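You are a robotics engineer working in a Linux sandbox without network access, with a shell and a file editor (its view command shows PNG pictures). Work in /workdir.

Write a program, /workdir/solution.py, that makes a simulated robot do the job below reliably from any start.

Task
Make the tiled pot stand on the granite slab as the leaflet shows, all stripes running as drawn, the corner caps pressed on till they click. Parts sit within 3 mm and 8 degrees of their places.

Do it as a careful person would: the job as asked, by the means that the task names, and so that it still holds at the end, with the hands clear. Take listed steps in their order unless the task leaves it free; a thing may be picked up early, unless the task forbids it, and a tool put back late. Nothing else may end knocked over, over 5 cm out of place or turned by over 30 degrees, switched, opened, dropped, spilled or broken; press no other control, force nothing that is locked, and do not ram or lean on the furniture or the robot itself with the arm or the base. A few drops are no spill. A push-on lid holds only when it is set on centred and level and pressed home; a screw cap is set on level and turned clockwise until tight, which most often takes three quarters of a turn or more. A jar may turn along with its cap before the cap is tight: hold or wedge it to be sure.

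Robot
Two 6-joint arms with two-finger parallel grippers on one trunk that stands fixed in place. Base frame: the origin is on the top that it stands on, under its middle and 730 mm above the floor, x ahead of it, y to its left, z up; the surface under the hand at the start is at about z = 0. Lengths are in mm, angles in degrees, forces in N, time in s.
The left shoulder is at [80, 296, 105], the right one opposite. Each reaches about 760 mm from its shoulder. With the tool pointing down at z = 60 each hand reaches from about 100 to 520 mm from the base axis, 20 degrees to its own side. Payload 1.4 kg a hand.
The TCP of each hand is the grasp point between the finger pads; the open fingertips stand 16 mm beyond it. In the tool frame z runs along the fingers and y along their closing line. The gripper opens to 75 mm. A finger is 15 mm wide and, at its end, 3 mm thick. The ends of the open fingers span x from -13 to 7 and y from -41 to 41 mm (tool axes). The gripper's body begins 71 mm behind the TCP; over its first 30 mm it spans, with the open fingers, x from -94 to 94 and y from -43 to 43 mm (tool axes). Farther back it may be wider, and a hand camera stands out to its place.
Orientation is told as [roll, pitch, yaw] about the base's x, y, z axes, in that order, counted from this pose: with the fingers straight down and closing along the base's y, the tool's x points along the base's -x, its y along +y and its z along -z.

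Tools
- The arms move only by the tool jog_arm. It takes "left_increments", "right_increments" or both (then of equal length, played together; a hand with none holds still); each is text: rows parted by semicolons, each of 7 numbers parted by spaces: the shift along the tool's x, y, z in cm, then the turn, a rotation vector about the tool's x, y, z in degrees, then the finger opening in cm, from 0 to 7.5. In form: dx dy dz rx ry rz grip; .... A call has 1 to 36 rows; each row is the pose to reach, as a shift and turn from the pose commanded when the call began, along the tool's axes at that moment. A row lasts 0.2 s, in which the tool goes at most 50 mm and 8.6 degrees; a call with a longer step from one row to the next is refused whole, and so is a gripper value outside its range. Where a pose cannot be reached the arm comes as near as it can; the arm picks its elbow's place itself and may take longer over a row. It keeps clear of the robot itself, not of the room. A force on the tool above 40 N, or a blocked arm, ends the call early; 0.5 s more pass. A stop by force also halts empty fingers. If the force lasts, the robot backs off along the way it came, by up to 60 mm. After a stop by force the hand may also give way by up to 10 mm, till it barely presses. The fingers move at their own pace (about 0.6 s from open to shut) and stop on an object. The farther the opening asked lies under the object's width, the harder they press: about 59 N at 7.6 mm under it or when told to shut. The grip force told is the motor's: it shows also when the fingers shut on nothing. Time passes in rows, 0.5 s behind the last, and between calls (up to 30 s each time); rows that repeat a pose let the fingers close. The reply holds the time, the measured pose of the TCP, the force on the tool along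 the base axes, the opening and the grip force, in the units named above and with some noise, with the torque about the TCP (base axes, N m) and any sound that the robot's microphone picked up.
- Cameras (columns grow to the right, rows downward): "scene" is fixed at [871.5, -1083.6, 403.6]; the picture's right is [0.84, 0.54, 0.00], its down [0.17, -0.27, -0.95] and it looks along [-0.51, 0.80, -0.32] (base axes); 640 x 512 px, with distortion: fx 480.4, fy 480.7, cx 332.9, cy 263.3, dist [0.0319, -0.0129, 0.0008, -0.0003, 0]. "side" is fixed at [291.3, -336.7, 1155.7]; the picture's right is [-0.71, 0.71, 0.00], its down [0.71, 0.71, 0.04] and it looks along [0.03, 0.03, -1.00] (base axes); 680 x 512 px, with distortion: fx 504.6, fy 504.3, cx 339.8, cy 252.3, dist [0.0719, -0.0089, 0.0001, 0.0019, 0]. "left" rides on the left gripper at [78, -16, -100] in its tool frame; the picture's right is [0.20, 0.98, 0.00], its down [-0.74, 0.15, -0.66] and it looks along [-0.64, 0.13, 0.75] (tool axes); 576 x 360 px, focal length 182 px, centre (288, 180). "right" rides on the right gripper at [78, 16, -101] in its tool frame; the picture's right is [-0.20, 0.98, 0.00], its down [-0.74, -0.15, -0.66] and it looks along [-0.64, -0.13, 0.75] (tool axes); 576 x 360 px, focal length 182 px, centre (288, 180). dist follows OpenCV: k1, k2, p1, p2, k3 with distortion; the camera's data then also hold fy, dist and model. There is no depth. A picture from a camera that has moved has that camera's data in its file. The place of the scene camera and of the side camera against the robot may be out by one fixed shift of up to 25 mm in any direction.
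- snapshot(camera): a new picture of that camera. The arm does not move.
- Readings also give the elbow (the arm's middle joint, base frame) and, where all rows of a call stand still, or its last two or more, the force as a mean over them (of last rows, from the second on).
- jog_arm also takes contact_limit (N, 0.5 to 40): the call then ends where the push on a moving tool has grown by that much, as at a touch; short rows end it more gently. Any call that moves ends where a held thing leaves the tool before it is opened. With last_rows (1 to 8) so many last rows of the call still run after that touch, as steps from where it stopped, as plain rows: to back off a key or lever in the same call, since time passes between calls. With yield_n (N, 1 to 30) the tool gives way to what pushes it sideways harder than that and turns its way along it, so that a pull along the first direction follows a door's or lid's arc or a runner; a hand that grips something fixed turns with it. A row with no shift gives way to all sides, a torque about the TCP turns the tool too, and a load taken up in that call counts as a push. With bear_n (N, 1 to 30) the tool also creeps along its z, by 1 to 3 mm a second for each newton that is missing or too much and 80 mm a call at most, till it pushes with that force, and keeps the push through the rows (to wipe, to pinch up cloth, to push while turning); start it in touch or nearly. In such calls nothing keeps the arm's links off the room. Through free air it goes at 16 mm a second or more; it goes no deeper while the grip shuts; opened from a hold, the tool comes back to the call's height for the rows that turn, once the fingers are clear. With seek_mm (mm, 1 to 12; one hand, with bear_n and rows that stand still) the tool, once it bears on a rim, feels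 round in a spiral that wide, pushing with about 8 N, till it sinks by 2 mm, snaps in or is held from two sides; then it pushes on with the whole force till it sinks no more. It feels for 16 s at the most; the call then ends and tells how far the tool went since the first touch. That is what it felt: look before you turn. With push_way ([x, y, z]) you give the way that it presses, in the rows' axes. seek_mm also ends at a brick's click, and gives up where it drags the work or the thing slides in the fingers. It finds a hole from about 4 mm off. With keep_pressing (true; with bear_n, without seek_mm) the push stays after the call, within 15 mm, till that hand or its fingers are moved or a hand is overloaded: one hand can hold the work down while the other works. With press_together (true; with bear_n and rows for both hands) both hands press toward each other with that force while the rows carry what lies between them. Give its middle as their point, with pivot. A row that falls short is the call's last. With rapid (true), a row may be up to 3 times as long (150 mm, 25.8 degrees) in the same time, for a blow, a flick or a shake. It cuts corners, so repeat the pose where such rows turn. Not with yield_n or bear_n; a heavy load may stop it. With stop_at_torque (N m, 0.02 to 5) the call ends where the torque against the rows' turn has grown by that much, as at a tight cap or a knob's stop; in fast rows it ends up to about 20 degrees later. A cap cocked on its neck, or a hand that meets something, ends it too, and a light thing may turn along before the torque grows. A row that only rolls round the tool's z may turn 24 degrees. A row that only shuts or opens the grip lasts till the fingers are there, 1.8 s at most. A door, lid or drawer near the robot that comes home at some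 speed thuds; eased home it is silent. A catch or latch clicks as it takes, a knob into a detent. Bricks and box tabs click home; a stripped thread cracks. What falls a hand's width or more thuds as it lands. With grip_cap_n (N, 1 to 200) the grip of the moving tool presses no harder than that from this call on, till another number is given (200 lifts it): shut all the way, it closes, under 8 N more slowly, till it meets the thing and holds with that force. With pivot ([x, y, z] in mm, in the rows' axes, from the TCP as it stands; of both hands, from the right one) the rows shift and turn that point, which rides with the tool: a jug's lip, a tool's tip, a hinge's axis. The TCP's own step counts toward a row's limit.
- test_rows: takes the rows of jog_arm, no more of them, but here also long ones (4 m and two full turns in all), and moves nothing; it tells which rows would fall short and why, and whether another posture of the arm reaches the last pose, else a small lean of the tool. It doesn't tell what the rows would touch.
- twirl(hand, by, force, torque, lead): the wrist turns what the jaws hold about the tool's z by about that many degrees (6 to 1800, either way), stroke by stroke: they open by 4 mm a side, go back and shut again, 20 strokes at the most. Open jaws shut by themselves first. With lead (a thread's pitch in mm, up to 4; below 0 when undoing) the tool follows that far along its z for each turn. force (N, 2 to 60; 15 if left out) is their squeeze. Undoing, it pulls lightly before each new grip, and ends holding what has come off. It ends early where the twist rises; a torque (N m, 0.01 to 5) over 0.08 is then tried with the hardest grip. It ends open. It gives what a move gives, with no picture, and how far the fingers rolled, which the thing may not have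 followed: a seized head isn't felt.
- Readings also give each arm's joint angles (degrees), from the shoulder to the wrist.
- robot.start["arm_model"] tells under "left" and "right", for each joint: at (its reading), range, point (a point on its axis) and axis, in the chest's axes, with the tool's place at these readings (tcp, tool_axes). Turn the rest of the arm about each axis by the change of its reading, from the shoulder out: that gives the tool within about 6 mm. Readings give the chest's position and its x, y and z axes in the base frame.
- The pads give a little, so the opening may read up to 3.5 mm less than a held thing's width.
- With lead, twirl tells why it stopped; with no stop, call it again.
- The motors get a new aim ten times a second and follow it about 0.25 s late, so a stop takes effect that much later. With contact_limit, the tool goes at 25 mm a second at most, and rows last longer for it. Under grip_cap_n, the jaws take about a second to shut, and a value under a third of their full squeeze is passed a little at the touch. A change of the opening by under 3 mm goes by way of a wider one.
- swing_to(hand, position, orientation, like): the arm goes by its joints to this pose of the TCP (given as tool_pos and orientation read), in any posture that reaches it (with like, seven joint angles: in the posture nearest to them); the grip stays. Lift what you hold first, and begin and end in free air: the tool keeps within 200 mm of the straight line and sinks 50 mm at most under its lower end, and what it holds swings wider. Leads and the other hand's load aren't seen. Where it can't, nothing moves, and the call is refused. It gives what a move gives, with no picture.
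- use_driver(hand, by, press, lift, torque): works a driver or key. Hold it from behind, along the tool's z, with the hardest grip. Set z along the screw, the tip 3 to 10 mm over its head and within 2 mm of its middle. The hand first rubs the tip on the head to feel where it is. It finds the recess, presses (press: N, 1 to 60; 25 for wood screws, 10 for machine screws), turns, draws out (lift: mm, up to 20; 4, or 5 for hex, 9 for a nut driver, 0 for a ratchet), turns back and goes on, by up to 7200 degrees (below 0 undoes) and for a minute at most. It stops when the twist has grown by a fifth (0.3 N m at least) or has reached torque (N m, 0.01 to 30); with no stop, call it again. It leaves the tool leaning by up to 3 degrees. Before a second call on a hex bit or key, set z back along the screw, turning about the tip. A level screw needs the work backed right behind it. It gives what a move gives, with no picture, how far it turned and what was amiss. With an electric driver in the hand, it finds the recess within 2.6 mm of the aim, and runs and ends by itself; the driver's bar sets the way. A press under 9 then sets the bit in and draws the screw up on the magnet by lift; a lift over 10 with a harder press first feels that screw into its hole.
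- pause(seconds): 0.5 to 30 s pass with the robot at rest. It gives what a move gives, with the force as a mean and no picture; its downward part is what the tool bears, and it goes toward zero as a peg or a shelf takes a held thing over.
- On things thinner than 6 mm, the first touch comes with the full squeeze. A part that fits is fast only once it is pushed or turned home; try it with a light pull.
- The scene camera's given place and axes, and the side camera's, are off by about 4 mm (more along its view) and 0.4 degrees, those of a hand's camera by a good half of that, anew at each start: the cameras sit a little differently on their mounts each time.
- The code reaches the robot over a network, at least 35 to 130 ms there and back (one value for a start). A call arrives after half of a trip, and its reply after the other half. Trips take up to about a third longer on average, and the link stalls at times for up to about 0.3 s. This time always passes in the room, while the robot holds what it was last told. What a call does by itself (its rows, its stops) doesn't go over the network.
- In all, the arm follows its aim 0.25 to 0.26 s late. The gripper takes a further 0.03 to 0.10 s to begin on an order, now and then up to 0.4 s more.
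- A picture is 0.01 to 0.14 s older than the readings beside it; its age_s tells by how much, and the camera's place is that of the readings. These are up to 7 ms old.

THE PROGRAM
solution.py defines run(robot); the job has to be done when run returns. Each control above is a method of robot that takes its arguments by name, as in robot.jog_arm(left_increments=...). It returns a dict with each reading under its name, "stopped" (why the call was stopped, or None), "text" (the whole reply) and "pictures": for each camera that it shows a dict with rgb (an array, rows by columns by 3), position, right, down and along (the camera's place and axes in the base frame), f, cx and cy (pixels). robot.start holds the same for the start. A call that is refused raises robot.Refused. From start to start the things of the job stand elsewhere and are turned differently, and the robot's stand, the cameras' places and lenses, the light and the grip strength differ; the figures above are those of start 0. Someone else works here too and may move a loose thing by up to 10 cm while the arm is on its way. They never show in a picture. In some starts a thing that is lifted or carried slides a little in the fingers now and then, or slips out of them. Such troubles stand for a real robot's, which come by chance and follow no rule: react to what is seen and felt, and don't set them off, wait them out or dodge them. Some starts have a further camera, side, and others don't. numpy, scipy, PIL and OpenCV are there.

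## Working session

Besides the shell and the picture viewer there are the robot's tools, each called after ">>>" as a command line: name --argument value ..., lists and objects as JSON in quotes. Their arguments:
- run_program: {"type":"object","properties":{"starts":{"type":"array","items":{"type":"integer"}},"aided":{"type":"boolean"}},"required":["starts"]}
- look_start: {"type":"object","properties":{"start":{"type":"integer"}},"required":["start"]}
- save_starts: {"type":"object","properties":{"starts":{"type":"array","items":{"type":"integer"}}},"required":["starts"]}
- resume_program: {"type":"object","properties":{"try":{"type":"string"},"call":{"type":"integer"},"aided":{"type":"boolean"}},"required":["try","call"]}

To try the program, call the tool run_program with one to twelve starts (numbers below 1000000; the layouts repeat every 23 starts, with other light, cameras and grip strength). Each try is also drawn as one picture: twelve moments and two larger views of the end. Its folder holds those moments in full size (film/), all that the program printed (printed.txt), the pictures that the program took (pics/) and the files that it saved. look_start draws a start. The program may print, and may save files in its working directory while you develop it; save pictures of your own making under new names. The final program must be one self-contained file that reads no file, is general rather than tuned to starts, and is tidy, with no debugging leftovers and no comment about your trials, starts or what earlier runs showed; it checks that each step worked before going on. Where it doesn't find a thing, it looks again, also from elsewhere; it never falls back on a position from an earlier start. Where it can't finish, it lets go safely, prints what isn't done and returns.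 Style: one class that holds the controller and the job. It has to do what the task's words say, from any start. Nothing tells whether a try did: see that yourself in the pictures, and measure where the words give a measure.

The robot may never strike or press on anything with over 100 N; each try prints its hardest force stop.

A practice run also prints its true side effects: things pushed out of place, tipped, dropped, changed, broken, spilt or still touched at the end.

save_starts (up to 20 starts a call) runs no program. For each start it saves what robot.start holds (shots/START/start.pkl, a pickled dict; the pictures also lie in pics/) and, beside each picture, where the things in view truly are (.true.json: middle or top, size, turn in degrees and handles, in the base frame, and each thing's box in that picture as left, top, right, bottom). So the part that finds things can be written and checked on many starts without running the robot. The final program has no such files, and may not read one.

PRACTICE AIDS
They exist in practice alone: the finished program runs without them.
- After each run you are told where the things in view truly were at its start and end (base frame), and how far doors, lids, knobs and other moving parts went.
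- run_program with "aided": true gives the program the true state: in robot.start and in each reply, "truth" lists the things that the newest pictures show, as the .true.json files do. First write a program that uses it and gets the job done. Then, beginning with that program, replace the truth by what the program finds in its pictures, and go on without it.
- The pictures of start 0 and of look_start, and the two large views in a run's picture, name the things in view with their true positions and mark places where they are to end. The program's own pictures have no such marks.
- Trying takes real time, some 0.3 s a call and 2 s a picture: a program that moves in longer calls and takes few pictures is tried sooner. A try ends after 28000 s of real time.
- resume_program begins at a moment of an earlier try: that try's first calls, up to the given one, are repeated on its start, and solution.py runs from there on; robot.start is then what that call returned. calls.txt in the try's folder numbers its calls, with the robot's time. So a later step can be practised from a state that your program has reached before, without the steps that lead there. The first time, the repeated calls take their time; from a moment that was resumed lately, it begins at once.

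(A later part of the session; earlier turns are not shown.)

>>> run_program --starts '[276,277,279,281,284,285,287,288,290,293,294,295]'

```text
start 276: the program ran to its end; ended at 185 s after 89 calls; force stops 0; side effects: none; picture: runs/032_start276/film.png
truly, at the start (base frame, mm): granite slab middle [354.0, -350.0, 12.0], turned -101.0 degrees; brown centre tile middle [222.0, -155.0, 6.0], turned 66.0 degrees; grey striped tile middle [328.0, 144.0, 6.0], turned -51.0 degrees; grey striped tile middle [168.0, -54.0, 6.0], turned 28.0 degrees; grey striped tile middle [53.0, -115.0, 6.0], turned -52.0 degrees; grey striped tile middle [128.0, -209.0, 6.0], turned -47.0 degrees; cream striped tile middle [410.0, -74.0, 6.0], turned -94.0 degrees; cream striped tile middle [225.0, 132.0, 6.0], turned 179.0 degrees; cream striped tile middle [349.0, 23.0, 6.0], turned 69.0 degrees; cream striped tile middle [247.0, -13.0, 6.0], turned -60.0 degrees; walnut edge strip middle [583.0, -421.0, 6.0], turned 21.0 degrees; walnut edge strip middle [588.0, -256.0, 6.0], turned -107.0 degrees; walnut edge strip middle [464.0, -598.0, 6.0], turned 145.0 degrees; walnut edge strip middle [781.0, -356.0, 6.0], turned -84.0 degrees; brass corner cap middle [573.0, -140.0, 6.0], turned -124.0 degrees; brass corner cap middle [473.0, -176.0, 6.0], turned -168.0 degrees
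truly, at the end (base frame, mm): granite slab middle [354.0, -350.0, 12.0], turned -101.0 degrees; brown centre tile middle [222.0, -155.0, 6.0], turned 66.0 degrees; grey striped tile middle [328.0, 144.0, 6.0], turned -51.0 degrees; grey striped tile middle [168.0, -54.0, 6.0], turned 28.0 degrees; grey striped tile middle [53.0, -115.0, 6.0], turned -52.0 degrees; grey striped tile middle [128.0, -209.0, 6.0], turned -47.0 degrees; cream striped tile middle [410.0, -74.0, 6.0], turned -94.0 degrees; cream striped tile middle [225.0, 132.0, 6.0], turned 179.0 degrees; cream striped tile middle [349.0, 23.0, 6.0], turned 69.0 degrees; cream striped tile middle [247.0, -13.0, 6.0], turned -60.0 degrees; walnut edge strip middle [583.0, -421.0, 6.0], turned 21.0 degrees; walnut edge strip middle [588.0, -256.0, 6.0], turned -107.0 degrees; walnut edge strip middle [464.0, -598.0, 6.0], turned 145.0 degrees; walnut edge strip middle [781.0, -356.0, 6.0], turned -84.0 degrees; brass corner cap middle [573.0, -140.0, 6.0], turned -124.0 degrees; brass corner cap middle [473.0, -176.0, 6.0], turned -168.0 degrees
Stopped: 'types.SimpleNamespace' object has no attribute 'propped'
Not done: 3 x corner cap not in place
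Not done: 4 x edge strip not in place
Not done: 1 x centre tile not in place
Not done: 4 x grey tile not in place
Not done: 4 x cream tile not in place
Not done: a corner cap was not heard to click

start 277: the program ran to its end; ended at 262 s after 137 calls; force stops 0; side effects: none; picture: runs/032_start277/film.png
truly, at the start (base frame, mm): granite slab middle [418.0, 169.0, 12.0], turned -136.0 degrees; brown centre tile middle [378.0, 534.0, 6.0], turned -33.0 degrees; grey striped tile middle [273.0, 285.0, 6.0], turned 146.0 degrees; grey striped tile middle [629.0, 156.0, 6.0], turned -107.0 degrees; grey striped tile middle [419.0, 441.0, 6.0], turned -151.0 degrees; grey striped tile middle [577.0, 220.0, 6.0], turned -50.0 degrees; cream striped tile middle [616.0, 400.0, 6.0], turned 22.0 degrees; cream striped tile middle [517.0, 299.0, 6.0], turned -124.0 degrees; cream striped tile middle [714.0, 190.0, 6.0], turned -140.0 degrees; cream striped tile middle [682.0, 465.0, 6.0], turned -150.0 degrees; walnut edge strip middle [263.0, 29.0, 6.0], turned -40.0 degrees; walnut edge strip middle [344.0, -99.0, 6.0], turned -158.0 degrees; walnut edge strip middle [206.0, -37.0, 6.0], turned 172.0 degrees; walnut edge strip middle [124.0, -151.0, 6.0], turned -39.0 degrees; brass corner cap middle [325.0, 350.0, 6.0], turned 171.0 degrees; brass corner cap middle [252.0, 117.0, 6.0], turned 73.0 degrees
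truly, at the end (base frame, mm): granite slab middle [420.0, 114.0, 12.0], turned -135.0 degrees; brown centre tile middle [378.0, 534.0, 6.0], turned -33.0 degrees; grey striped tile middle [273.0, 285.0, 6.0], turned 146.0 degrees; grey striped tile middle [629.0, 156.0, 6.0], turned -107.0 degrees; grey striped tile middle [419.0, 441.0, 6.0], turned -151.0 degrees; grey striped tile middle [577.0, 220.0, 6.0], turned -50.0 degrees; cream striped tile middle [616.0, 400.0, 6.0], turned 22.0 degrees; cream striped tile middle [517.0, 299.0, 6.0], turned -124.0 degrees; cream striped tile middle [714.0, 190.0, 6.0], turned -140.0 degrees; cream striped tile middle [682.0, 465.0, 6.0], turned -150.0 degrees; walnut edge strip middle [263.0, 29.0, 6.0], turned -40.0 degrees; walnut edge strip middle [344.0, -99.0, 6.0], turned -158.0 degrees; walnut edge strip middle [206.0, -37.0, 6.0], turned 172.0 degrees; walnut edge strip middle [124.0, -151.0, 6.0], turned -39.0 degrees; brass corner cap middle [420.0, 241.0, 23.0], turned -42.0 degrees; brass corner cap middle [547.0, 113.0, 23.0], turned 46.0 degrees
Stopped: 'types.SimpleNamespace' object has no attribute 'propped'
Not done: 4 x edge strip not in place
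Not done: 1 x centre tile not in place
Not done: 4 x grey tile not in place
Not done: 4 x cream tile not in place
Not done: a corner cap was not heard to click

start 279: the program ran to its end; ended at 282 s after 147 calls; force stops 0; side effects: none; picture: runs/032_start279/film.png
truly, at the start (base frame, mm): granite slab middle [465.0, -181.0, 12.0], turned -132.0 degrees; brown centre tile middle [379.0, 165.0, 6.0], turned 15.0 degrees; grey striped tile middle [274.0, 58.0, 6.0], turned 35.0 degrees; grey striped tile middle [269.0, -72.0, 6.0], turned 37.0 degrees; grey striped tile middle [157.0, -12.0, 6.0], turned 25.0 degrees; grey striped tile middle [298.0, 268.0, 6.0], turned -23.0 degrees; cream striped tile middle [355.0, -46.0, 6.0], turned -87.0 degrees; cream striped tile middle [185.0, 249.0, 6.0], turned 39.0 degrees; cream striped tile middle [119.0, -194.0, 6.0], turned 68.0 degrees; cream striped tile middle [300.0, -249.0, 6.0], turned -118.0 degrees; walnut edge strip middle [408.0, -394.0, 6.0], turned -73.0 degrees; walnut edge strip middle [542.0, -327.0, 6.0], turned 33.0 degrees; walnut edge strip middle [640.0, -324.0, 6.0], turned 41.0 degrees; walnut edge strip middle [700.0, -357.0, 6.0], turned -153.0 degrees; brass corner cap middle [551.0, -409.0, 6.0], turned 22.0 degrees; brass corner cap middle [741.0, -416.0, 6.0], turned -165.0 degrees
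truly, at the end (base frame, mm): granite slab middle [465.0, -181.0, 12.0], turned -132.0 degrees; brown centre tile middle [379.0, 165.0, 6.0], turned 15.0 degrees; grey striped tile middle [274.0, 58.0, 6.0], turned 35.0 degrees; grey striped tile middle [269.0, -72.0, 6.0], turned 37.0 degrees; grey striped tile middle [157.0, -12.0, 6.0], turned 25.0 degrees; grey striped tile middle [298.0, 268.0, 6.0], turned -23.0 degrees; cream striped tile middle [355.0, -46.0, 6.0], turned -87.0 degrees; cream striped tile middle [185.0, 249.0, 6.0], turned 39.0 degrees; cream striped tile middle [119.0, -194.0, 6.0], turned 68.0 degrees; cream striped tile middle [300.0, -249.0, 6.0], turned -118.0 degrees; walnut edge strip middle [408.0, -394.0, 6.0], turned -73.0 degrees; walnut edge strip middle [542.0, -327.0, 6.0], turned 33.0 degrees; walnut edge strip middle [640.0, -324.0, 6.0], turned 41.0 degrees; walnut edge strip middle [700.0, -357.0, 6.0], turned -153.0 degrees; brass corner cap middle [339.0, -188.0, 23.0], turned 60.0 degrees; brass corner cap middle [741.0, -416.0, 6.0], turned -165.0 degrees
Stopped: 'types.SimpleNamespace' object has no attribute 'propped'
Not done: 1 x corner cap not in place
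Not done: 4 x edge strip not in place
Not done: 1 x centre tile not in place
Not done: 4 x grey tile not in place
Not done: 4 x cream tile not in place
Not done: a corner cap was not heard to click

start 281: the program ran to its end; ended at 229 s after 116 calls; force stops 0; side effects: none; picture: runs/032_start281/film.png
truly, at the start (base frame, mm): granite slab middle [400.0, -145.0, 12.0], turned -45.0 degrees; brown centre tile middle [-4.0, -127.0, 6.0], turned -20.0 degrees; grey striped tile middle [223.0, 225.0, 6.0], turned -157.0 degrees; grey striped tile middle [84.0, -95.0, 6.0], turned -143.0 degrees; grey striped tile middle [155.0, -17.0, 6.0], turned 138.0 degrees; grey striped tile middle [174.0, -117.0, 6.0], turned -89.0 degrees; cream striped tile middle [324.0, 150.0, 6.0], turned -88.0 degrees; cream striped tile middle [231.0, -287.0, 6.0], turned 48.0 degrees; cream striped tile middle [576.0, -108.0, 6.0], turned -58.0 degrees; cream striped tile middle [285.0, 34.0, 6.0], turned -30.0 degrees; walnut edge strip middle [487.0, -427.0, 6.0], turned -146.0 degrees; walnut edge strip middle [580.0, -253.0, 6.0], turned 70.0 degrees; walnut edge strip middle [599.0, -580.0, 6.0], turned -88.0 degrees; walnut edge strip middle [798.0, -321.0, 6.0], turned 178.0 degrees; brass corner cap middle [493.0, -322.0, 6.0], turned 97.0 degrees; brass corner cap middle [268.0, -233.0, 6.0], turned 116.0 degrees
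truly, at the end (base frame, mm): granite slab middle [400.0, -145.0, 12.0], turned -45.0 degrees; brown centre tile middle [-4.0, -127.0, 6.0], turned -20.0 degrees; grey striped tile middle [223.0, 225.0, 6.0], turned -157.0 degrees; grey striped tile middle [84.0, -95.0, 6.0], turned -143.0 degrees; grey striped tile middle [155.0, -17.0, 6.0], turned 138.0 degrees; grey striped tile middle [174.0, -117.0, 6.0], turned -89.0 degrees; cream striped tile middle [324.0, 150.0, 6.0], turned -88.0 degrees; cream striped tile middle [231.0, -287.0, 6.0], turned 48.0 degrees; cream striped tile middle [576.0, -108.0, 6.0], turned -58.0 degrees; cream striped tile middle [285.0, 34.0, 6.0], turned -30.0 degrees; walnut edge strip middle [487.0, -427.0, 6.0], turned -146.0 degrees; walnut edge strip middle [580.0, -253.0, 6.0], turned 70.0 degrees; walnut edge strip middle [599.0, -580.0, 6.0], turned -88.0 degrees; walnut edge strip middle [798.0, -321.0, 6.0], turned 178.0 degrees; brass corner cap middle [399.0, -18.0, 23.0], turned 138.0 degrees; brass corner cap middle [273.0, -145.0, 22.0], turned 31.0 degrees
Stopped: 'types.SimpleNamespace' object has no attribute 'propped'
Not done: 1 x corner cap not in place
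Not done: 4 x edge strip not in place
Not done: 1 x centre tile not in place
Not done: 4 x grey tile not in place
Not done: 4 x cream tile not in place
Not done: a corner cap was not heard to click

start 284: the program ran to its end; ended at 167 s after 82 calls; force stops 0; side effects: none; picture: runs/032_start284/film.png
truly, at the start (base frame, mm): granite slab middle [403.0, 154.0, 12.0], turned -133.0 degrees; brown centre tile middle [553.0, 86.0, 6.0], turned 6.0 degrees; grey striped tile middle [340.0, 392.0, 6.0], turned -48.0 degrees; grey striped tile middle [419.0, 511.0, 6.0], turned -16.0 degrees; grey striped tile middle [511.0, 450.0, 6.0], turned 62.0 degrees; grey striped tile middle [522.0, 335.0, 6.0], turned 12.0 degrees; cream striped tile middle [663.0, 401.0, 6.0], turned 121.0 degrees; cream striped tile middle [223.0, 255.0, 6.0], turned 72.0 degrees; cream striped tile middle [326.0, 22.0, 6.0], turned 144.0 degrees; cream striped tile middle [556.0, 253.0, 6.0], turned -23.0 degrees; walnut edge strip middle [182.0, 145.0, 6.0], turned -47.0 degrees; walnut edge strip middle [261.0, -15.0, 6.0], turned 137.0 degrees; walnut edge strip middle [310.0, -171.0, 6.0], turned -33.0 degrees; walnut edge strip middle [174.0, -158.0, 6.0], turned -63.0 degrees; brass corner cap middle [119.0, -3.0, 6.0], turned -54.0 degrees; brass corner cap middle [107.0, 73.0, 6.0], turned -98.0 degrees
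truly, at the end (base frame, mm): granite slab middle [403.0, 154.0, 12.0], turned -133.0 degrees; brown centre tile middle [553.0, 86.0, 6.0], turned 6.0 degrees; grey striped tile middle [340.0, 392.0, 6.0], turned -48.0 degrees; grey striped tile middle [419.0, 511.0, 6.0], turned -16.0 degrees; grey striped tile middle [511.0, 450.0, 6.0], turned 62.0 degrees; grey striped tile middle [522.0, 335.0, 6.0], turned 12.0 degrees; cream striped tile middle [663.0, 401.0, 6.0], turned 121.0 degrees; cream striped tile middle [223.0, 255.0, 6.0], turned 72.0 degrees; cream striped tile middle [326.0, 22.0, 6.0], turned 144.0 degrees; cream striped tile middle [556.0, 253.0, 6.0], turned -23.0 degrees; walnut edge strip middle [182.0, 145.0, 6.0], turned -47.0 degrees; walnut edge strip middle [261.0, -15.0, 6.0], turned 137.0 degrees; walnut edge strip middle [310.0, -171.0, 6.0], turned -33.0 degrees; walnut edge strip middle [174.0, -158.0, 6.0], turned -63.0 degrees; brass corner cap middle [119.0, -3.0, 6.0], turned -54.0 degrees; brass corner cap middle [276.0, 150.0, 23.0], turned -1.0 degrees
Stopped: 'types.SimpleNamespace' object has no attribute 'propped'
Not done: 3 x corner cap not in place
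Not done: 4 x edge strip not in place
Not done: 1 x centre tile not in place
Not done: 4 x grey tile not in place
Not done: 4 x cream tile not in place
Not done: a corner cap was not heard to click

start 285: the program ran to its end; ended at 316 s after 155 calls; force stops 0; side effects: none; picture: runs/032_start285/film.png
truly, at the start (base frame, mm): granite slab middle [325.0, -41.0, 12.0], turned -91.0 degrees; brown centre tile middle [105.0, 20.0, 6.0], turned -61.0 degrees; grey striped tile middle [328.0, -216.0, 6.0], turned -159.0 degrees; grey striped tile middle [280.0, 282.0, 6.0], turned 14.0 degrees; grey striped tile middle [325.0, 394.0, 6.0], turned -49.0 degrees; grey striped tile middle [246.0, 128.0, 6.0], turned 67.0 degrees; cream striped tile middle [140.0, 192.0, 6.0], turned -160.0 degrees; cream striped tile middle [430.0, 239.0, 6.0], turned -122.0 degrees; cream striped tile middle [489.0, -20.0, 6.0], turned -170.0 degrees; cream striped tile middle [392.0, 139.0, 6.0], turned 24.0 degrees; walnut edge strip middle [119.0, -141.0, 6.0], turned 130.0 degrees; walnut edge strip middle [223.0, -367.0, 6.0], turned 49.0 degrees; walnut edge strip middle [459.0, -283.0, 6.0], turned -112.0 degrees; walnut edge strip middle [444.0, -453.0, 6.0], turned -15.0 degrees; brass corner cap middle [244.0, -263.0, 6.0], turned -132.0 degrees; brass corner cap middle [131.0, -295.0, 6.0], turned 98.0 degrees
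truly, at the end (base frame, mm): granite slab middle [325.0, -41.0, 12.0], turned -91.0 degrees; brown centre tile middle [105.0, 20.0, 6.0], turned -61.0 degrees; grey striped tile middle [328.0, -216.0, 6.0], turned -159.0 degrees; grey striped tile middle [280.0, 282.0, 6.0], turned 14.0 degrees; grey striped tile middle [325.0, 394.0, 6.0], turned -49.0 degrees; grey striped tile middle [246.0, 128.0, 6.0], turned 67.0 degrees; cream striped tile middle [140.0, 192.0, 6.0], turned -160.0 degrees; cream striped tile middle [430.0, 239.0, 6.0], turned -122.0 degrees; cream striped tile middle [489.0, -20.0, 6.0], turned -170.0 degrees; cream striped tile middle [392.0, 139.0, 6.0], turned 24.0 degrees; walnut edge strip middle [119.0, -141.0, 6.0], turned 130.0 degrees; walnut edge strip middle [223.0, -367.0, 6.0], turned 49.0 degrees; walnut edge strip middle [459.0, -283.0, 6.0], turned -112.0 degrees; walnut edge strip middle [444.0, -453.0, 6.0], turned -15.0 degrees; brass corner cap middle [234.0, -129.0, 22.0], turned -175.0 degrees; brass corner cap middle [417.0, 47.0, 23.0], turned -43.0 degrees
Stopped: 'types.SimpleNamespace' object has no attribute 'propped'
Not done: 4 x edge strip not in place
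Not done: 1 x centre tile not in place
Not done: 4 x grey tile not in place
Not done: 4 x cream tile not in place
Not done: a corner cap was not heard to click

start 287: the program ran to its end; ended at 229 s after 109 calls; force stops 0; side effects: none; picture: runs/032_start287/film.png
truly, at the start (base frame, mm): granite slab middle [410.0, 156.0, 12.0], turned -135.0 degrees; brown centre tile middle [484.0, 611.0, 6.0], turned -26.0 degrees; grey striped tile middle [337.0, 356.0, 6.0], turned -142.0 degrees; grey striped tile middle [794.0, 231.0, 6.0], turned 101.0 degrees; grey striped tile middle [611.0, 211.0, 6.0], turned 66.0 degrees; grey striped tile middle [500.0, 424.0, 6.0], turned -81.0 degrees; cream striped tile middle [757.0, 418.0, 6.0], turned 47.0 degrees; cream striped tile middle [598.0, 390.0, 6.0], turned -147.0 degrees; cream striped tile middle [553.0, 275.0, 6.0], turned -45.0 degrees; cream striped tile middle [625.0, 312.0, 6.0], turned 37.0 degrees; walnut edge strip middle [355.0, -22.0, 6.0], turned -41.0 degrees; walnut edge strip middle [206.0, 255.0, 6.0], turned 139.0 degrees; walnut edge strip middle [263.0, -71.0, 6.0], turned -46.0 degrees; walnut edge strip middle [82.0, -85.0, 6.0], turned -162.0 degrees; brass corner cap middle [187.0, -124.0, 6.0], turned 149.0 degrees; brass corner cap middle [338.0, -69.0, 6.0], turned -31.0 degrees
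truly, at the end (base frame, mm): granite slab middle [410.0, 156.0, 12.0], turned -135.0 degrees; brown centre tile middle [484.0, 611.0, 6.0], turned -26.0 degrees; grey striped tile middle [337.0, 356.0, 6.0], turned -142.0 degrees; grey striped tile middle [794.0, 231.0, 6.0], turned 101.0 degrees; grey striped tile middle [611.0, 211.0, 6.0], turned 66.0 degrees; grey striped tile middle [500.0, 424.0, 6.0], turned -81.0 degrees; cream striped tile middle [757.0, 418.0, 6.0], turned 47.0 degrees; cream striped tile middle [598.0, 390.0, 6.0], turned -147.0 degrees; cream striped tile middle [553.0, 275.0, 6.0], turned -45.0 degrees; cream striped tile middle [625.0, 312.0, 6.0], turned 37.0 degrees; walnut edge strip middle [355.0, -22.0, 6.0], turned -41.0 degrees; walnut edge strip middle [206.0, 255.0, 6.0], turned 139.0 degrees; walnut edge strip middle [263.0, -71.0, 6.0], turned -46.0 degrees; walnut edge strip middle [82.0, -85.0, 6.0], turned -162.0 degrees; brass corner cap middle [410.0, 29.0, 23.0], turned 169.0 degrees; brass corner cap middle [338.0, -69.0, 6.0], turned -31.0 degrees
Stopped: 'types.SimpleNamespace' object has no attribute 'propped'
Not done: 2 x corner cap not in place
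Not done: 4 x edge strip not in place
Not done: 1 x centre tile not in place
Not done: 4 x grey tile not in place
Not done: 4 x cream tile not in place
Not done: a corner cap was not heard to click

start 288: the program ran to its end; ended at 267 s after 140 calls; force stops 0; side effects: none; picture: runs/032_start288/film.png
truly, at the start (base frame, mm): granite slab middle [333.0, 122.0, 12.0], turned -88.0 degrees; brown centre tile middle [475.0, 317.0, 6.0], turned -31.0 degrees; grey striped tile middle [235.0, 360.0, 6.0], turned -80.0 degrees; grey striped tile middle [440.0, 407.0, 6.0], turned 175.0 degrees; grey striped tile middle [404.0, 509.0, 6.0], turned -142.0 degrees; grey striped tile middle [325.0, 590.0, 6.0], turned -22.0 degrees; cream striped tile middle [145.0, 389.0, 6.0], turned 52.0 degrees; cream striped tile middle [118.0, 165.0, 6.0], turned -119.0 degrees; cream striped tile middle [234.0, 471.0, 6.0], turned 177.0 degrees; cream striped tile middle [500.0, 579.0, 6.0], turned 112.0 degrees; walnut edge strip middle [298.0, -58.0, 6.0], turned -16.0 degrees; walnut edge strip middle [491.0, -6.0, 6.0], turned -85.0 degrees; walnut edge strip middle [365.0, -117.0, 6.0], turned 1.0 degrees; walnut edge strip middle [427.0, -254.0, 6.0], turned 135.0 degrees; brass corner cap middle [243.0, -179.0, 6.0], turned -109.0 degrees; brass corner cap middle [473.0, 118.0, 6.0], turned 124.0 degrees
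truly, at the end (base frame, mm): granite slab middle [333.0, 122.0, 12.0], turned -88.0 degrees; brown centre tile middle [475.0, 317.0, 6.0], turned -31.0 degrees; grey striped tile middle [235.0, 360.0, 6.0], turned -80.0 degrees; grey striped tile middle [440.0, 407.0, 6.0], turned 175.0 degrees; grey striped tile middle [404.0, 509.0, 6.0], turned -142.0 degrees; grey striped tile middle [325.0, 590.0, 6.0], turned -22.0 degrees; cream striped tile middle [145.0, 389.0, 6.0], turned 52.0 degrees; cream striped tile middle [118.0, 165.0, 6.0], turned -119.0 degrees; cream striped tile middle [234.0, 471.0, 6.0], turned 177.0 degrees; cream striped tile middle [500.0, 579.0, 6.0], turned 112.0 degrees; walnut edge strip middle [298.0, -58.0, 6.0], turned -16.0 degrees; walnut edge strip middle [491.0, -6.0, 6.0], turned -85.0 degrees; walnut edge strip middle [365.0, -117.0, 6.0], turned 1.0 degrees; walnut edge strip middle [427.0, -254.0, 6.0], turned 135.0 degrees; brass corner cap middle [425.0, 36.0, 23.0], turned -60.0 degrees; brass corner cap middle [420.0, 215.0, 23.0], turned 103.0 degrees
Stopped: 'types.SimpleNamespace' object has no attribute 'propped'
Not done: 4 x edge strip not in place
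Not done: 1 x centre tile not in place
Not done: 4 x grey tile not in place
Not done: 4 x cream tile not in place
Not done: a corner cap was not heard to click

start 290: the program ran to its end; ended at 723 s after 406 calls; force stops 0; side effects: none; picture: runs/032_start290/film.png
truly, at the start (base frame, mm): granite slab middle [330.0, 150.0, 12.0], turned -90.0 degrees; brown centre tile middle [359.0, 359.0, 6.0], turned -60.0 degrees; grey striped tile middle [187.0, 433.0, 6.0], turned -121.0 degrees; grey striped tile middle [442.0, 307.0, 6.0], turned -138.0 degrees; grey striped tile middle [350.0, 456.0, 6.0], turned 54.0 degrees; grey striped tile middle [333.0, 547.0, 6.0], turned 174.0 degrees; cream striped tile middle [169.0, 524.0, 6.0], turned 77.0 degrees; cream striped tile middle [188.0, 332.0, 6.0], turned -66.0 degrees; cream striped tile middle [456.0, 477.0, 6.0], turned 43.0 degrees; cream striped tile middle [485.0, 154.0, 6.0], turned 113.0 degrees; walnut edge strip middle [138.0, 78.0, 6.0], turned 59.0 degrees; walnut edge strip middle [297.0, -267.0, 6.0], turned 22.0 degrees; walnut edge strip middle [523.0, -120.0, 6.0], turned -5.0 degrees; walnut edge strip middle [261.0, -169.0, 6.0], turned -28.0 degrees; brass corner cap middle [112.0, 178.0, 6.0], turned -28.0 degrees; brass corner cap middle [356.0, -68.0, 6.0], turned -134.0 degrees
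truly, at the end (base frame, mm): granite slab middle [330.0, 150.0, 12.0], turned -90.0 degrees; brown centre tile middle [330.0, 150.0, 22.0], turned -90.0 degrees; grey striped tile middle [278.0, 150.0, 22.0], turned -91.0 degrees; grey striped tile middle [330.0, 98.0, 22.0], turned -180.0 degrees; grey striped tile middle [330.0, 202.0, 22.0], turned 0.0 degrees; grey striped tile middle [382.0, 150.0, 22.0], turned 90.0 degrees; cream striped tile middle [278.0, 202.0, 22.0], turned 90.0 degrees; cream striped tile middle [382.0, 202.0, 22.0], turned 0.0 degrees; cream striped tile middle [278.0, 98.0, 22.0], turned 0.0 degrees; cream striped tile middle [382.0, 98.0, 22.0], turned 90.0 degrees; walnut edge strip middle [330.0, 239.0, 22.0], turned -180.0 degrees; walnut edge strip middle [331.0, 61.0, 22.0], turned 0.0 degrees; walnut edge strip middle [420.0, 150.0, 22.0], turned 90.0 degrees; walnut edge strip middle [240.0, 150.0, 22.0], turned -90.0 degrees; brass corner cap middle [241.0, 239.0, 23.0], turned -97.0 degrees; brass corner cap middle [419.0, 239.0, 23.0], turned -75.0 degrees

start 293: the program ran to its end; ended at 297 s after 154 calls; force stops 0; side effects: none; picture: runs/032_start293/film.png
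truly, at the start (base frame, mm): granite slab middle [330.0, 50.0, 12.0], turned -90.0 degrees; brown centre tile middle [321.0, 380.0, 6.0], turned -125.0 degrees; grey striped tile middle [171.0, 112.0, 6.0], turned 60.0 degrees; grey striped tile middle [145.0, 206.0, 6.0], turned 145.0 degrees; grey striped tile middle [458.0, 238.0, 6.0], turned 29.0 degrees; grey striped tile middle [428.0, 480.0, 6.0], turned 14.0 degrees; cream striped tile middle [229.0, 213.0, 6.0], turned -54.0 degrees; cream striped tile middle [138.0, 410.0, 6.0], turned 80.0 degrees; cream striped tile middle [377.0, 229.0, 6.0], turned 146.0 degrees; cream striped tile middle [427.0, 393.0, 6.0], turned 125.0 degrees; walnut edge strip middle [544.0, -215.0, 6.0], turned 155.0 degrees; walnut edge strip middle [285.0, -139.0, 6.0], turned -21.0 degrees; walnut edge strip middle [374.0, -240.0, 6.0], turned 18.0 degrees; walnut edge strip middle [283.0, -359.0, 6.0], turned -30.0 degrees; brass corner cap middle [169.0, -29.0, 6.0], turned -125.0 degrees; brass corner cap middle [535.0, -316.0, 6.0], turned -177.0 degrees
truly, at the end (base frame, mm): granite slab middle [330.0, 50.0, 12.0], turned -90.0 degrees; brown centre tile middle [321.0, 380.0, 6.0], turned -125.0 degrees; grey striped tile middle [171.0, 112.0, 6.0], turned 60.0 degrees; grey striped tile middle [145.0, 206.0, 6.0], turned 145.0 degrees; grey striped tile middle [458.0, 238.0, 6.0], turned 29.0 degrees; grey striped tile middle [428.0, 480.0, 6.0], turned 14.0 degrees; cream striped tile middle [229.0, 213.0, 6.0], turned -54.0 degrees; cream striped tile middle [138.0, 410.0, 6.0], turned 80.0 degrees; cream striped tile middle [377.0, 229.0, 6.0], turned 146.0 degrees; cream striped tile middle [427.0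, 393.0, 6.0], turned 125.0 degrees; walnut edge strip middle [544.0, -215.0, 6.0], turned 155.0 degrees; walnut edge strip middle [285.0, -139.0, 6.0], turned -21.0 degrees; walnut edge strip middle [374.0, -240.0, 6.0], turned 18.0 degrees; walnut edge strip middle [283.0, -359.0, 6.0], turned -30.0 degrees; brass corner cap middle [240.0, -39.0, 23.0], turned 95.0 degrees; brass corner cap middle [240.0, 140.0, 23.0], turned -113.0 degrees
Stopped: 'types.SimpleNamespace' object has no attribute 'propped'
Not done: 4 x edge strip not in place
Not done: 1 x centre tile not in place
Not done: 4 x grey tile not in place
Not done: 4 x cream tile not in place
Not done: a corner cap was not heard to click

start 294: the program ran to its end; ended at 244 s after 120 calls; force stops 0; side effects: none; picture: runs/032_start294/film.png
truly, at the start (base frame, mm): granite slab middle [322.0, -133.0, 12.0], turned -92.0 degrees; brown centre tile middle [475.0, 48.0, 6.0], turned 47.0 degrees; grey striped tile middle [36.0, 150.0, 6.0], turned -159.0 degrees; grey striped tile middle [115.0, 65.0, 6.0], turned 157.0 degrees; grey striped tile middle [254.0, 267.0, 6.0], turned -98.0 degrees; grey striped tile middle [469.0, 197.0, 6.0], turned 176.0 degrees; cream striped tile middle [285.0, 78.0, 6.0], turned -31.0 degrees; cream striped tile middle [482.0, -65.0, 6.0], turned 122.0 degrees; cream striped tile middle [391.0, 50.0, 6.0], turned -147.0 degrees; cream striped tile middle [159.0, -102.0, 6.0], turned 131.0 degrees; walnut edge strip middle [319.0, -551.0, 6.0], turned 154.0 degrees; walnut edge strip middle [101.0, -459.0, 6.0], turned 84.0 degrees; walnut edge strip middle [500.0, -437.0, 6.0], turned -14.0 degrees; walnut edge strip middle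 [213.0, -348.0, 6.0], turned -41.0 degrees; brass corner cap middle [415.0, -369.0, 6.0], turned 63.0 degrees; brass corner cap middle [444.0, -321.0, 6.0], turned 127.0 degrees
truly, at the end (base frame, mm): granite slab middle [322.0, -133.0, 12.0], turned -92.0 degrees; brown centre tile middle [475.0, 48.0, 6.0], turned 47.0 degrees; grey striped tile middle [36.0, 150.0, 6.0], turned -159.0 degrees; grey striped tile middle [115.0, 65.0, 6.0], turned 157.0 degrees; grey striped tile middle [254.0, 267.0, 6.0], turned -98.0 degrees; grey striped tile middle [469.0, 197.0, 6.0], turned 176.0 degrees; cream striped tile middle [285.0, 78.0, 6.0], turned -31.0 degrees; cream striped tile middle [482.0, -65.0, 6.0], turned 122.0 degrees; cream striped tile middle [391.0, 50.0, 6.0], turned -147.0 degrees; cream striped tile middle [159.0, -102.0, 6.0], turned 131.0 degrees; walnut edge strip middle [319.0, -551.0, 6.0], turned 154.0 degrees; walnut edge strip middle [101.0, -459.0, 6.0], turned 84.0 degrees; walnut edge strip middle [500.0, -437.0, 6.0], turned -14.0 degrees; walnut edge strip middle [213.0, -348.0, 6.0], turned -41.0 degrees; brass corner cap middle [235.0, -41.0, 23.0], turned -49.0 degrees; brass corner cap middle [408.0, -226.0, 23.0], turned -28.0 degrees
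Stopped: 'types.SimpleNamespace' object has no attribute 'propped'
Not done: 1 x corner cap not in place
Not done: 4 x edge strip not in place
Not done: 1 x centre tile not in place
Not done: 4 x grey tile not in place
Not done: 4 x cream tile not in place
Not done: a corner cap was not heard to click

start 295: the program ran to its end; ended at 164 s after 79 calls; force stops 0; side effects: none; picture: runs/032_start295/film.png
truly, at the start (base frame, mm): granite slab middle [310.0, 205.0, 12.0], turned -102.0 degrees; brown centre tile middle [423.0, 393.0, 6.0], turned -165.0 degrees; grey striped tile middle [144.0, 386.0, 6.0], turned 169.0 degrees; grey striped tile middle [269.0, 711.0, 6.0], turned 161.0 degrees; grey striped tile middle [123.0, 557.0, 6.0], turned 152.0 degrees; grey striped tile middle [507.0, 642.0, 6.0], turned -72.0 degrees; cream striped tile middle [317.0, 535.0, 6.0], turned -123.0 degrees; cream striped tile middle [466.0, 474.0, 6.0], turned 144.0 degrees; cream striped tile middle [233.0, 461.0, 6.0], turned -12.0 degrees; cream striped tile middle [477.0, 313.0, 6.0], turned 80.0 degrees; walnut edge strip middle [114.0, 91.0, 6.0], turned 85.0 degrees; walnut edge strip middle [400.0, 54.0, 6.0], turned -2.0 degrees; walnut edge strip middle [314.0, -149.0, 6.0], turned -90.0 degrees; walnut edge strip middle [518.0, -84.0, 6.0], turned 7.0 degrees; brass corner cap middle [264.0, -79.0, 6.0], turned -88.0 degrees; brass corner cap middle [460.0, 231.0, 6.0], turned 104.0 degrees
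truly, at the end (base frame, mm): granite slab middle [310.0, 205.0, 12.0], turned -102.0 degrees; brown centre tile middle [423.0, 393.0, 6.0], turned -165.0 degrees; grey striped tile middle [144.0, 386.0, 6.0], turned 169.0 degrees; grey striped tile middle [269.0, 711.0, 6.0], turned 161.0 degrees; grey striped tile middle [123.0, 557.0, 6.0], turned 152.0 degrees; grey striped tile middle [507.0, 642.0, 6.0], turned -72.0 degrees; cream striped tile middle [317.0, 535.0, 6.0], turned -123.0 degrees; cream striped tile middle [466.0, 474.0, 6.0], turned 144.0 degrees; cream striped tile middle [233.0, 461.0, 6.0], turned -12.0 degrees; cream striped tile middle [477.0, 313.0, 6.0], turned 80.0 degrees; walnut edge strip middle [114.0, 91.0, 6.0], turned 85.0 degrees; walnut edge strip middle [400.0, 54.0, 6.0], turned -2.0 degrees; walnut edge strip middle [314.0, -149.0, 6.0], turned -90.0 degrees; walnut edge strip middle [518.0, -84.0, 6.0], turned 7.0 degrees; brass corner cap middle [264.0, -79.0, 6.0], turned -88.0 degrees; brass corner cap middle [460.0, 231.0, 6.0], turned 104.0 degrees
Stopped: 'types.SimpleNamespace' object has no attribute 'propped'
Not done: 3 x corner cap not in place
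Not done: 4 x edge strip not in place
Not done: 1 x centre tile not in place
Not done: 4 x grey tile not in place
Not done: 4 x cream tile not in place
Not done: a corner cap was not heard to click
```

```bash
cd /workdir/dev; grep -n "Record(kind" src/*.py; grep -n "def on_slab" -A8 src/e_look.py; grep -n "def loose_part" -A12 src/*.py; grep -n "propped" src/*.py
```

```text
src/a_head.py:216:    return Record(kind=kind, pose=pose, sharpness=sharpness, nudges=0, propped=False,
src/b_vision.py:145:        blockers.append(Record(kind=view.held.kind,
src/d_motion.py:22:        self.slots = [Record(kind=kind, pose=spin(2, turn) @ flat(*place, SLAB_TOP), failures=0,
src/e_look.py:199:        return [Record(kind=part.kind, pose=self.slab @ part.pose) for part in self.placed]
src/e_look.py:225:        tried = [Record(kind="strip", pose=self.slab @ slot.pose) for slot in self.slots
src/e_look.py:250:        held = view.held and [Record(kind=view.held.kind, pose=view.tool @ view.held.pose)]
src/e_look.py:352:            lying = [Record(kind=kind, pose=inverse(self.slab) @ part.pose)
src/g_work.py:168:        arm.held = Record(kind=part.kind, pose=from_vector(off) @ inverse(grasp), tries=tries,
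src/g_work.py:468:        self.placed.append(Record(kind=slot.kind, slot=slot, pose=place))
197:    def on_slab(self):
198-        """The placed parts, in the world's frame."""
199-        return [Record(kind=part.kind, pose=self.slab @ part.pose) for part in self.placed]
200-
201-    def is_raised(self, part):
202-        """Whether a loose part rests on the slab or on another part rather than on the table."""
203-        gap = self.slab_gap(carry(part.pose, outline(part.kind))).min()
204-        return part.propped or part.pose[2, 3] > 3 and gap < 5 + lean(part.pose) / 4
205-
src/a_head.py:210:def loose_part(kind, pose, sharpness=0.6):
src/a_head.py-211-    """A part that is not yet known to be in its place, and how sharply it has been seen.
src/a_head.py-212-
src/a_head.py-213-    A propped part rests on another.  An upright strip stands on its narrow side; a rough one
src/a_head.py-214-    lies on the slab, on any side.
src/a_head.py-215-    """
src/a_head.py-216-    return Record(kind=kind, pose=pose, sharpness=sharpness, nudges=0, propped=False,
src/a_head.py-217-                  upright=False, rough=False)
src/a_head.py-218-
src/a_head.py-219-
src/a_head.py-220-def width(kind):
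src/a_head.py-221-    return 2 * HALF[kind][1]
src/a_head.py-222-
src/a_head.py:213:    A propped part rests on another.  An upright strip stands on its narrow side; a rough one
src/a_head.py:216:    return Record(kind=kind, pose=pose, sharpness=sharpness, nudges=0, propped=False,
src/b_vision.py:370:def propped_fits(view, kind, guess):
src/b_vision.py:378:            fit.propped = True
src/b_vision.py:388:                           propped_fits(view, part.kind, levelled(part.pose)))
src/b_vision.py:391:    if best is not part: debug("fallen?", part.kind, "upright" if best.upright else "propped", float(part.share), float(part.likeness), best.pose[:3, 3], float(lean(best.pose)), float(best.share), float(best.likeness))  #dbg
src/e_look.py:204:        return part.propped or part.pose[2, 3] > 3 and gap < 5 + lean(part.pose) / 4
src/e_look.py:282:                and not (part.propped and lines_up(view, part, strips))]
src/g_work.py:29:        part.propped = (part.propped or found.propped) and found.pose[2, 3] > PROPPED - 1
```

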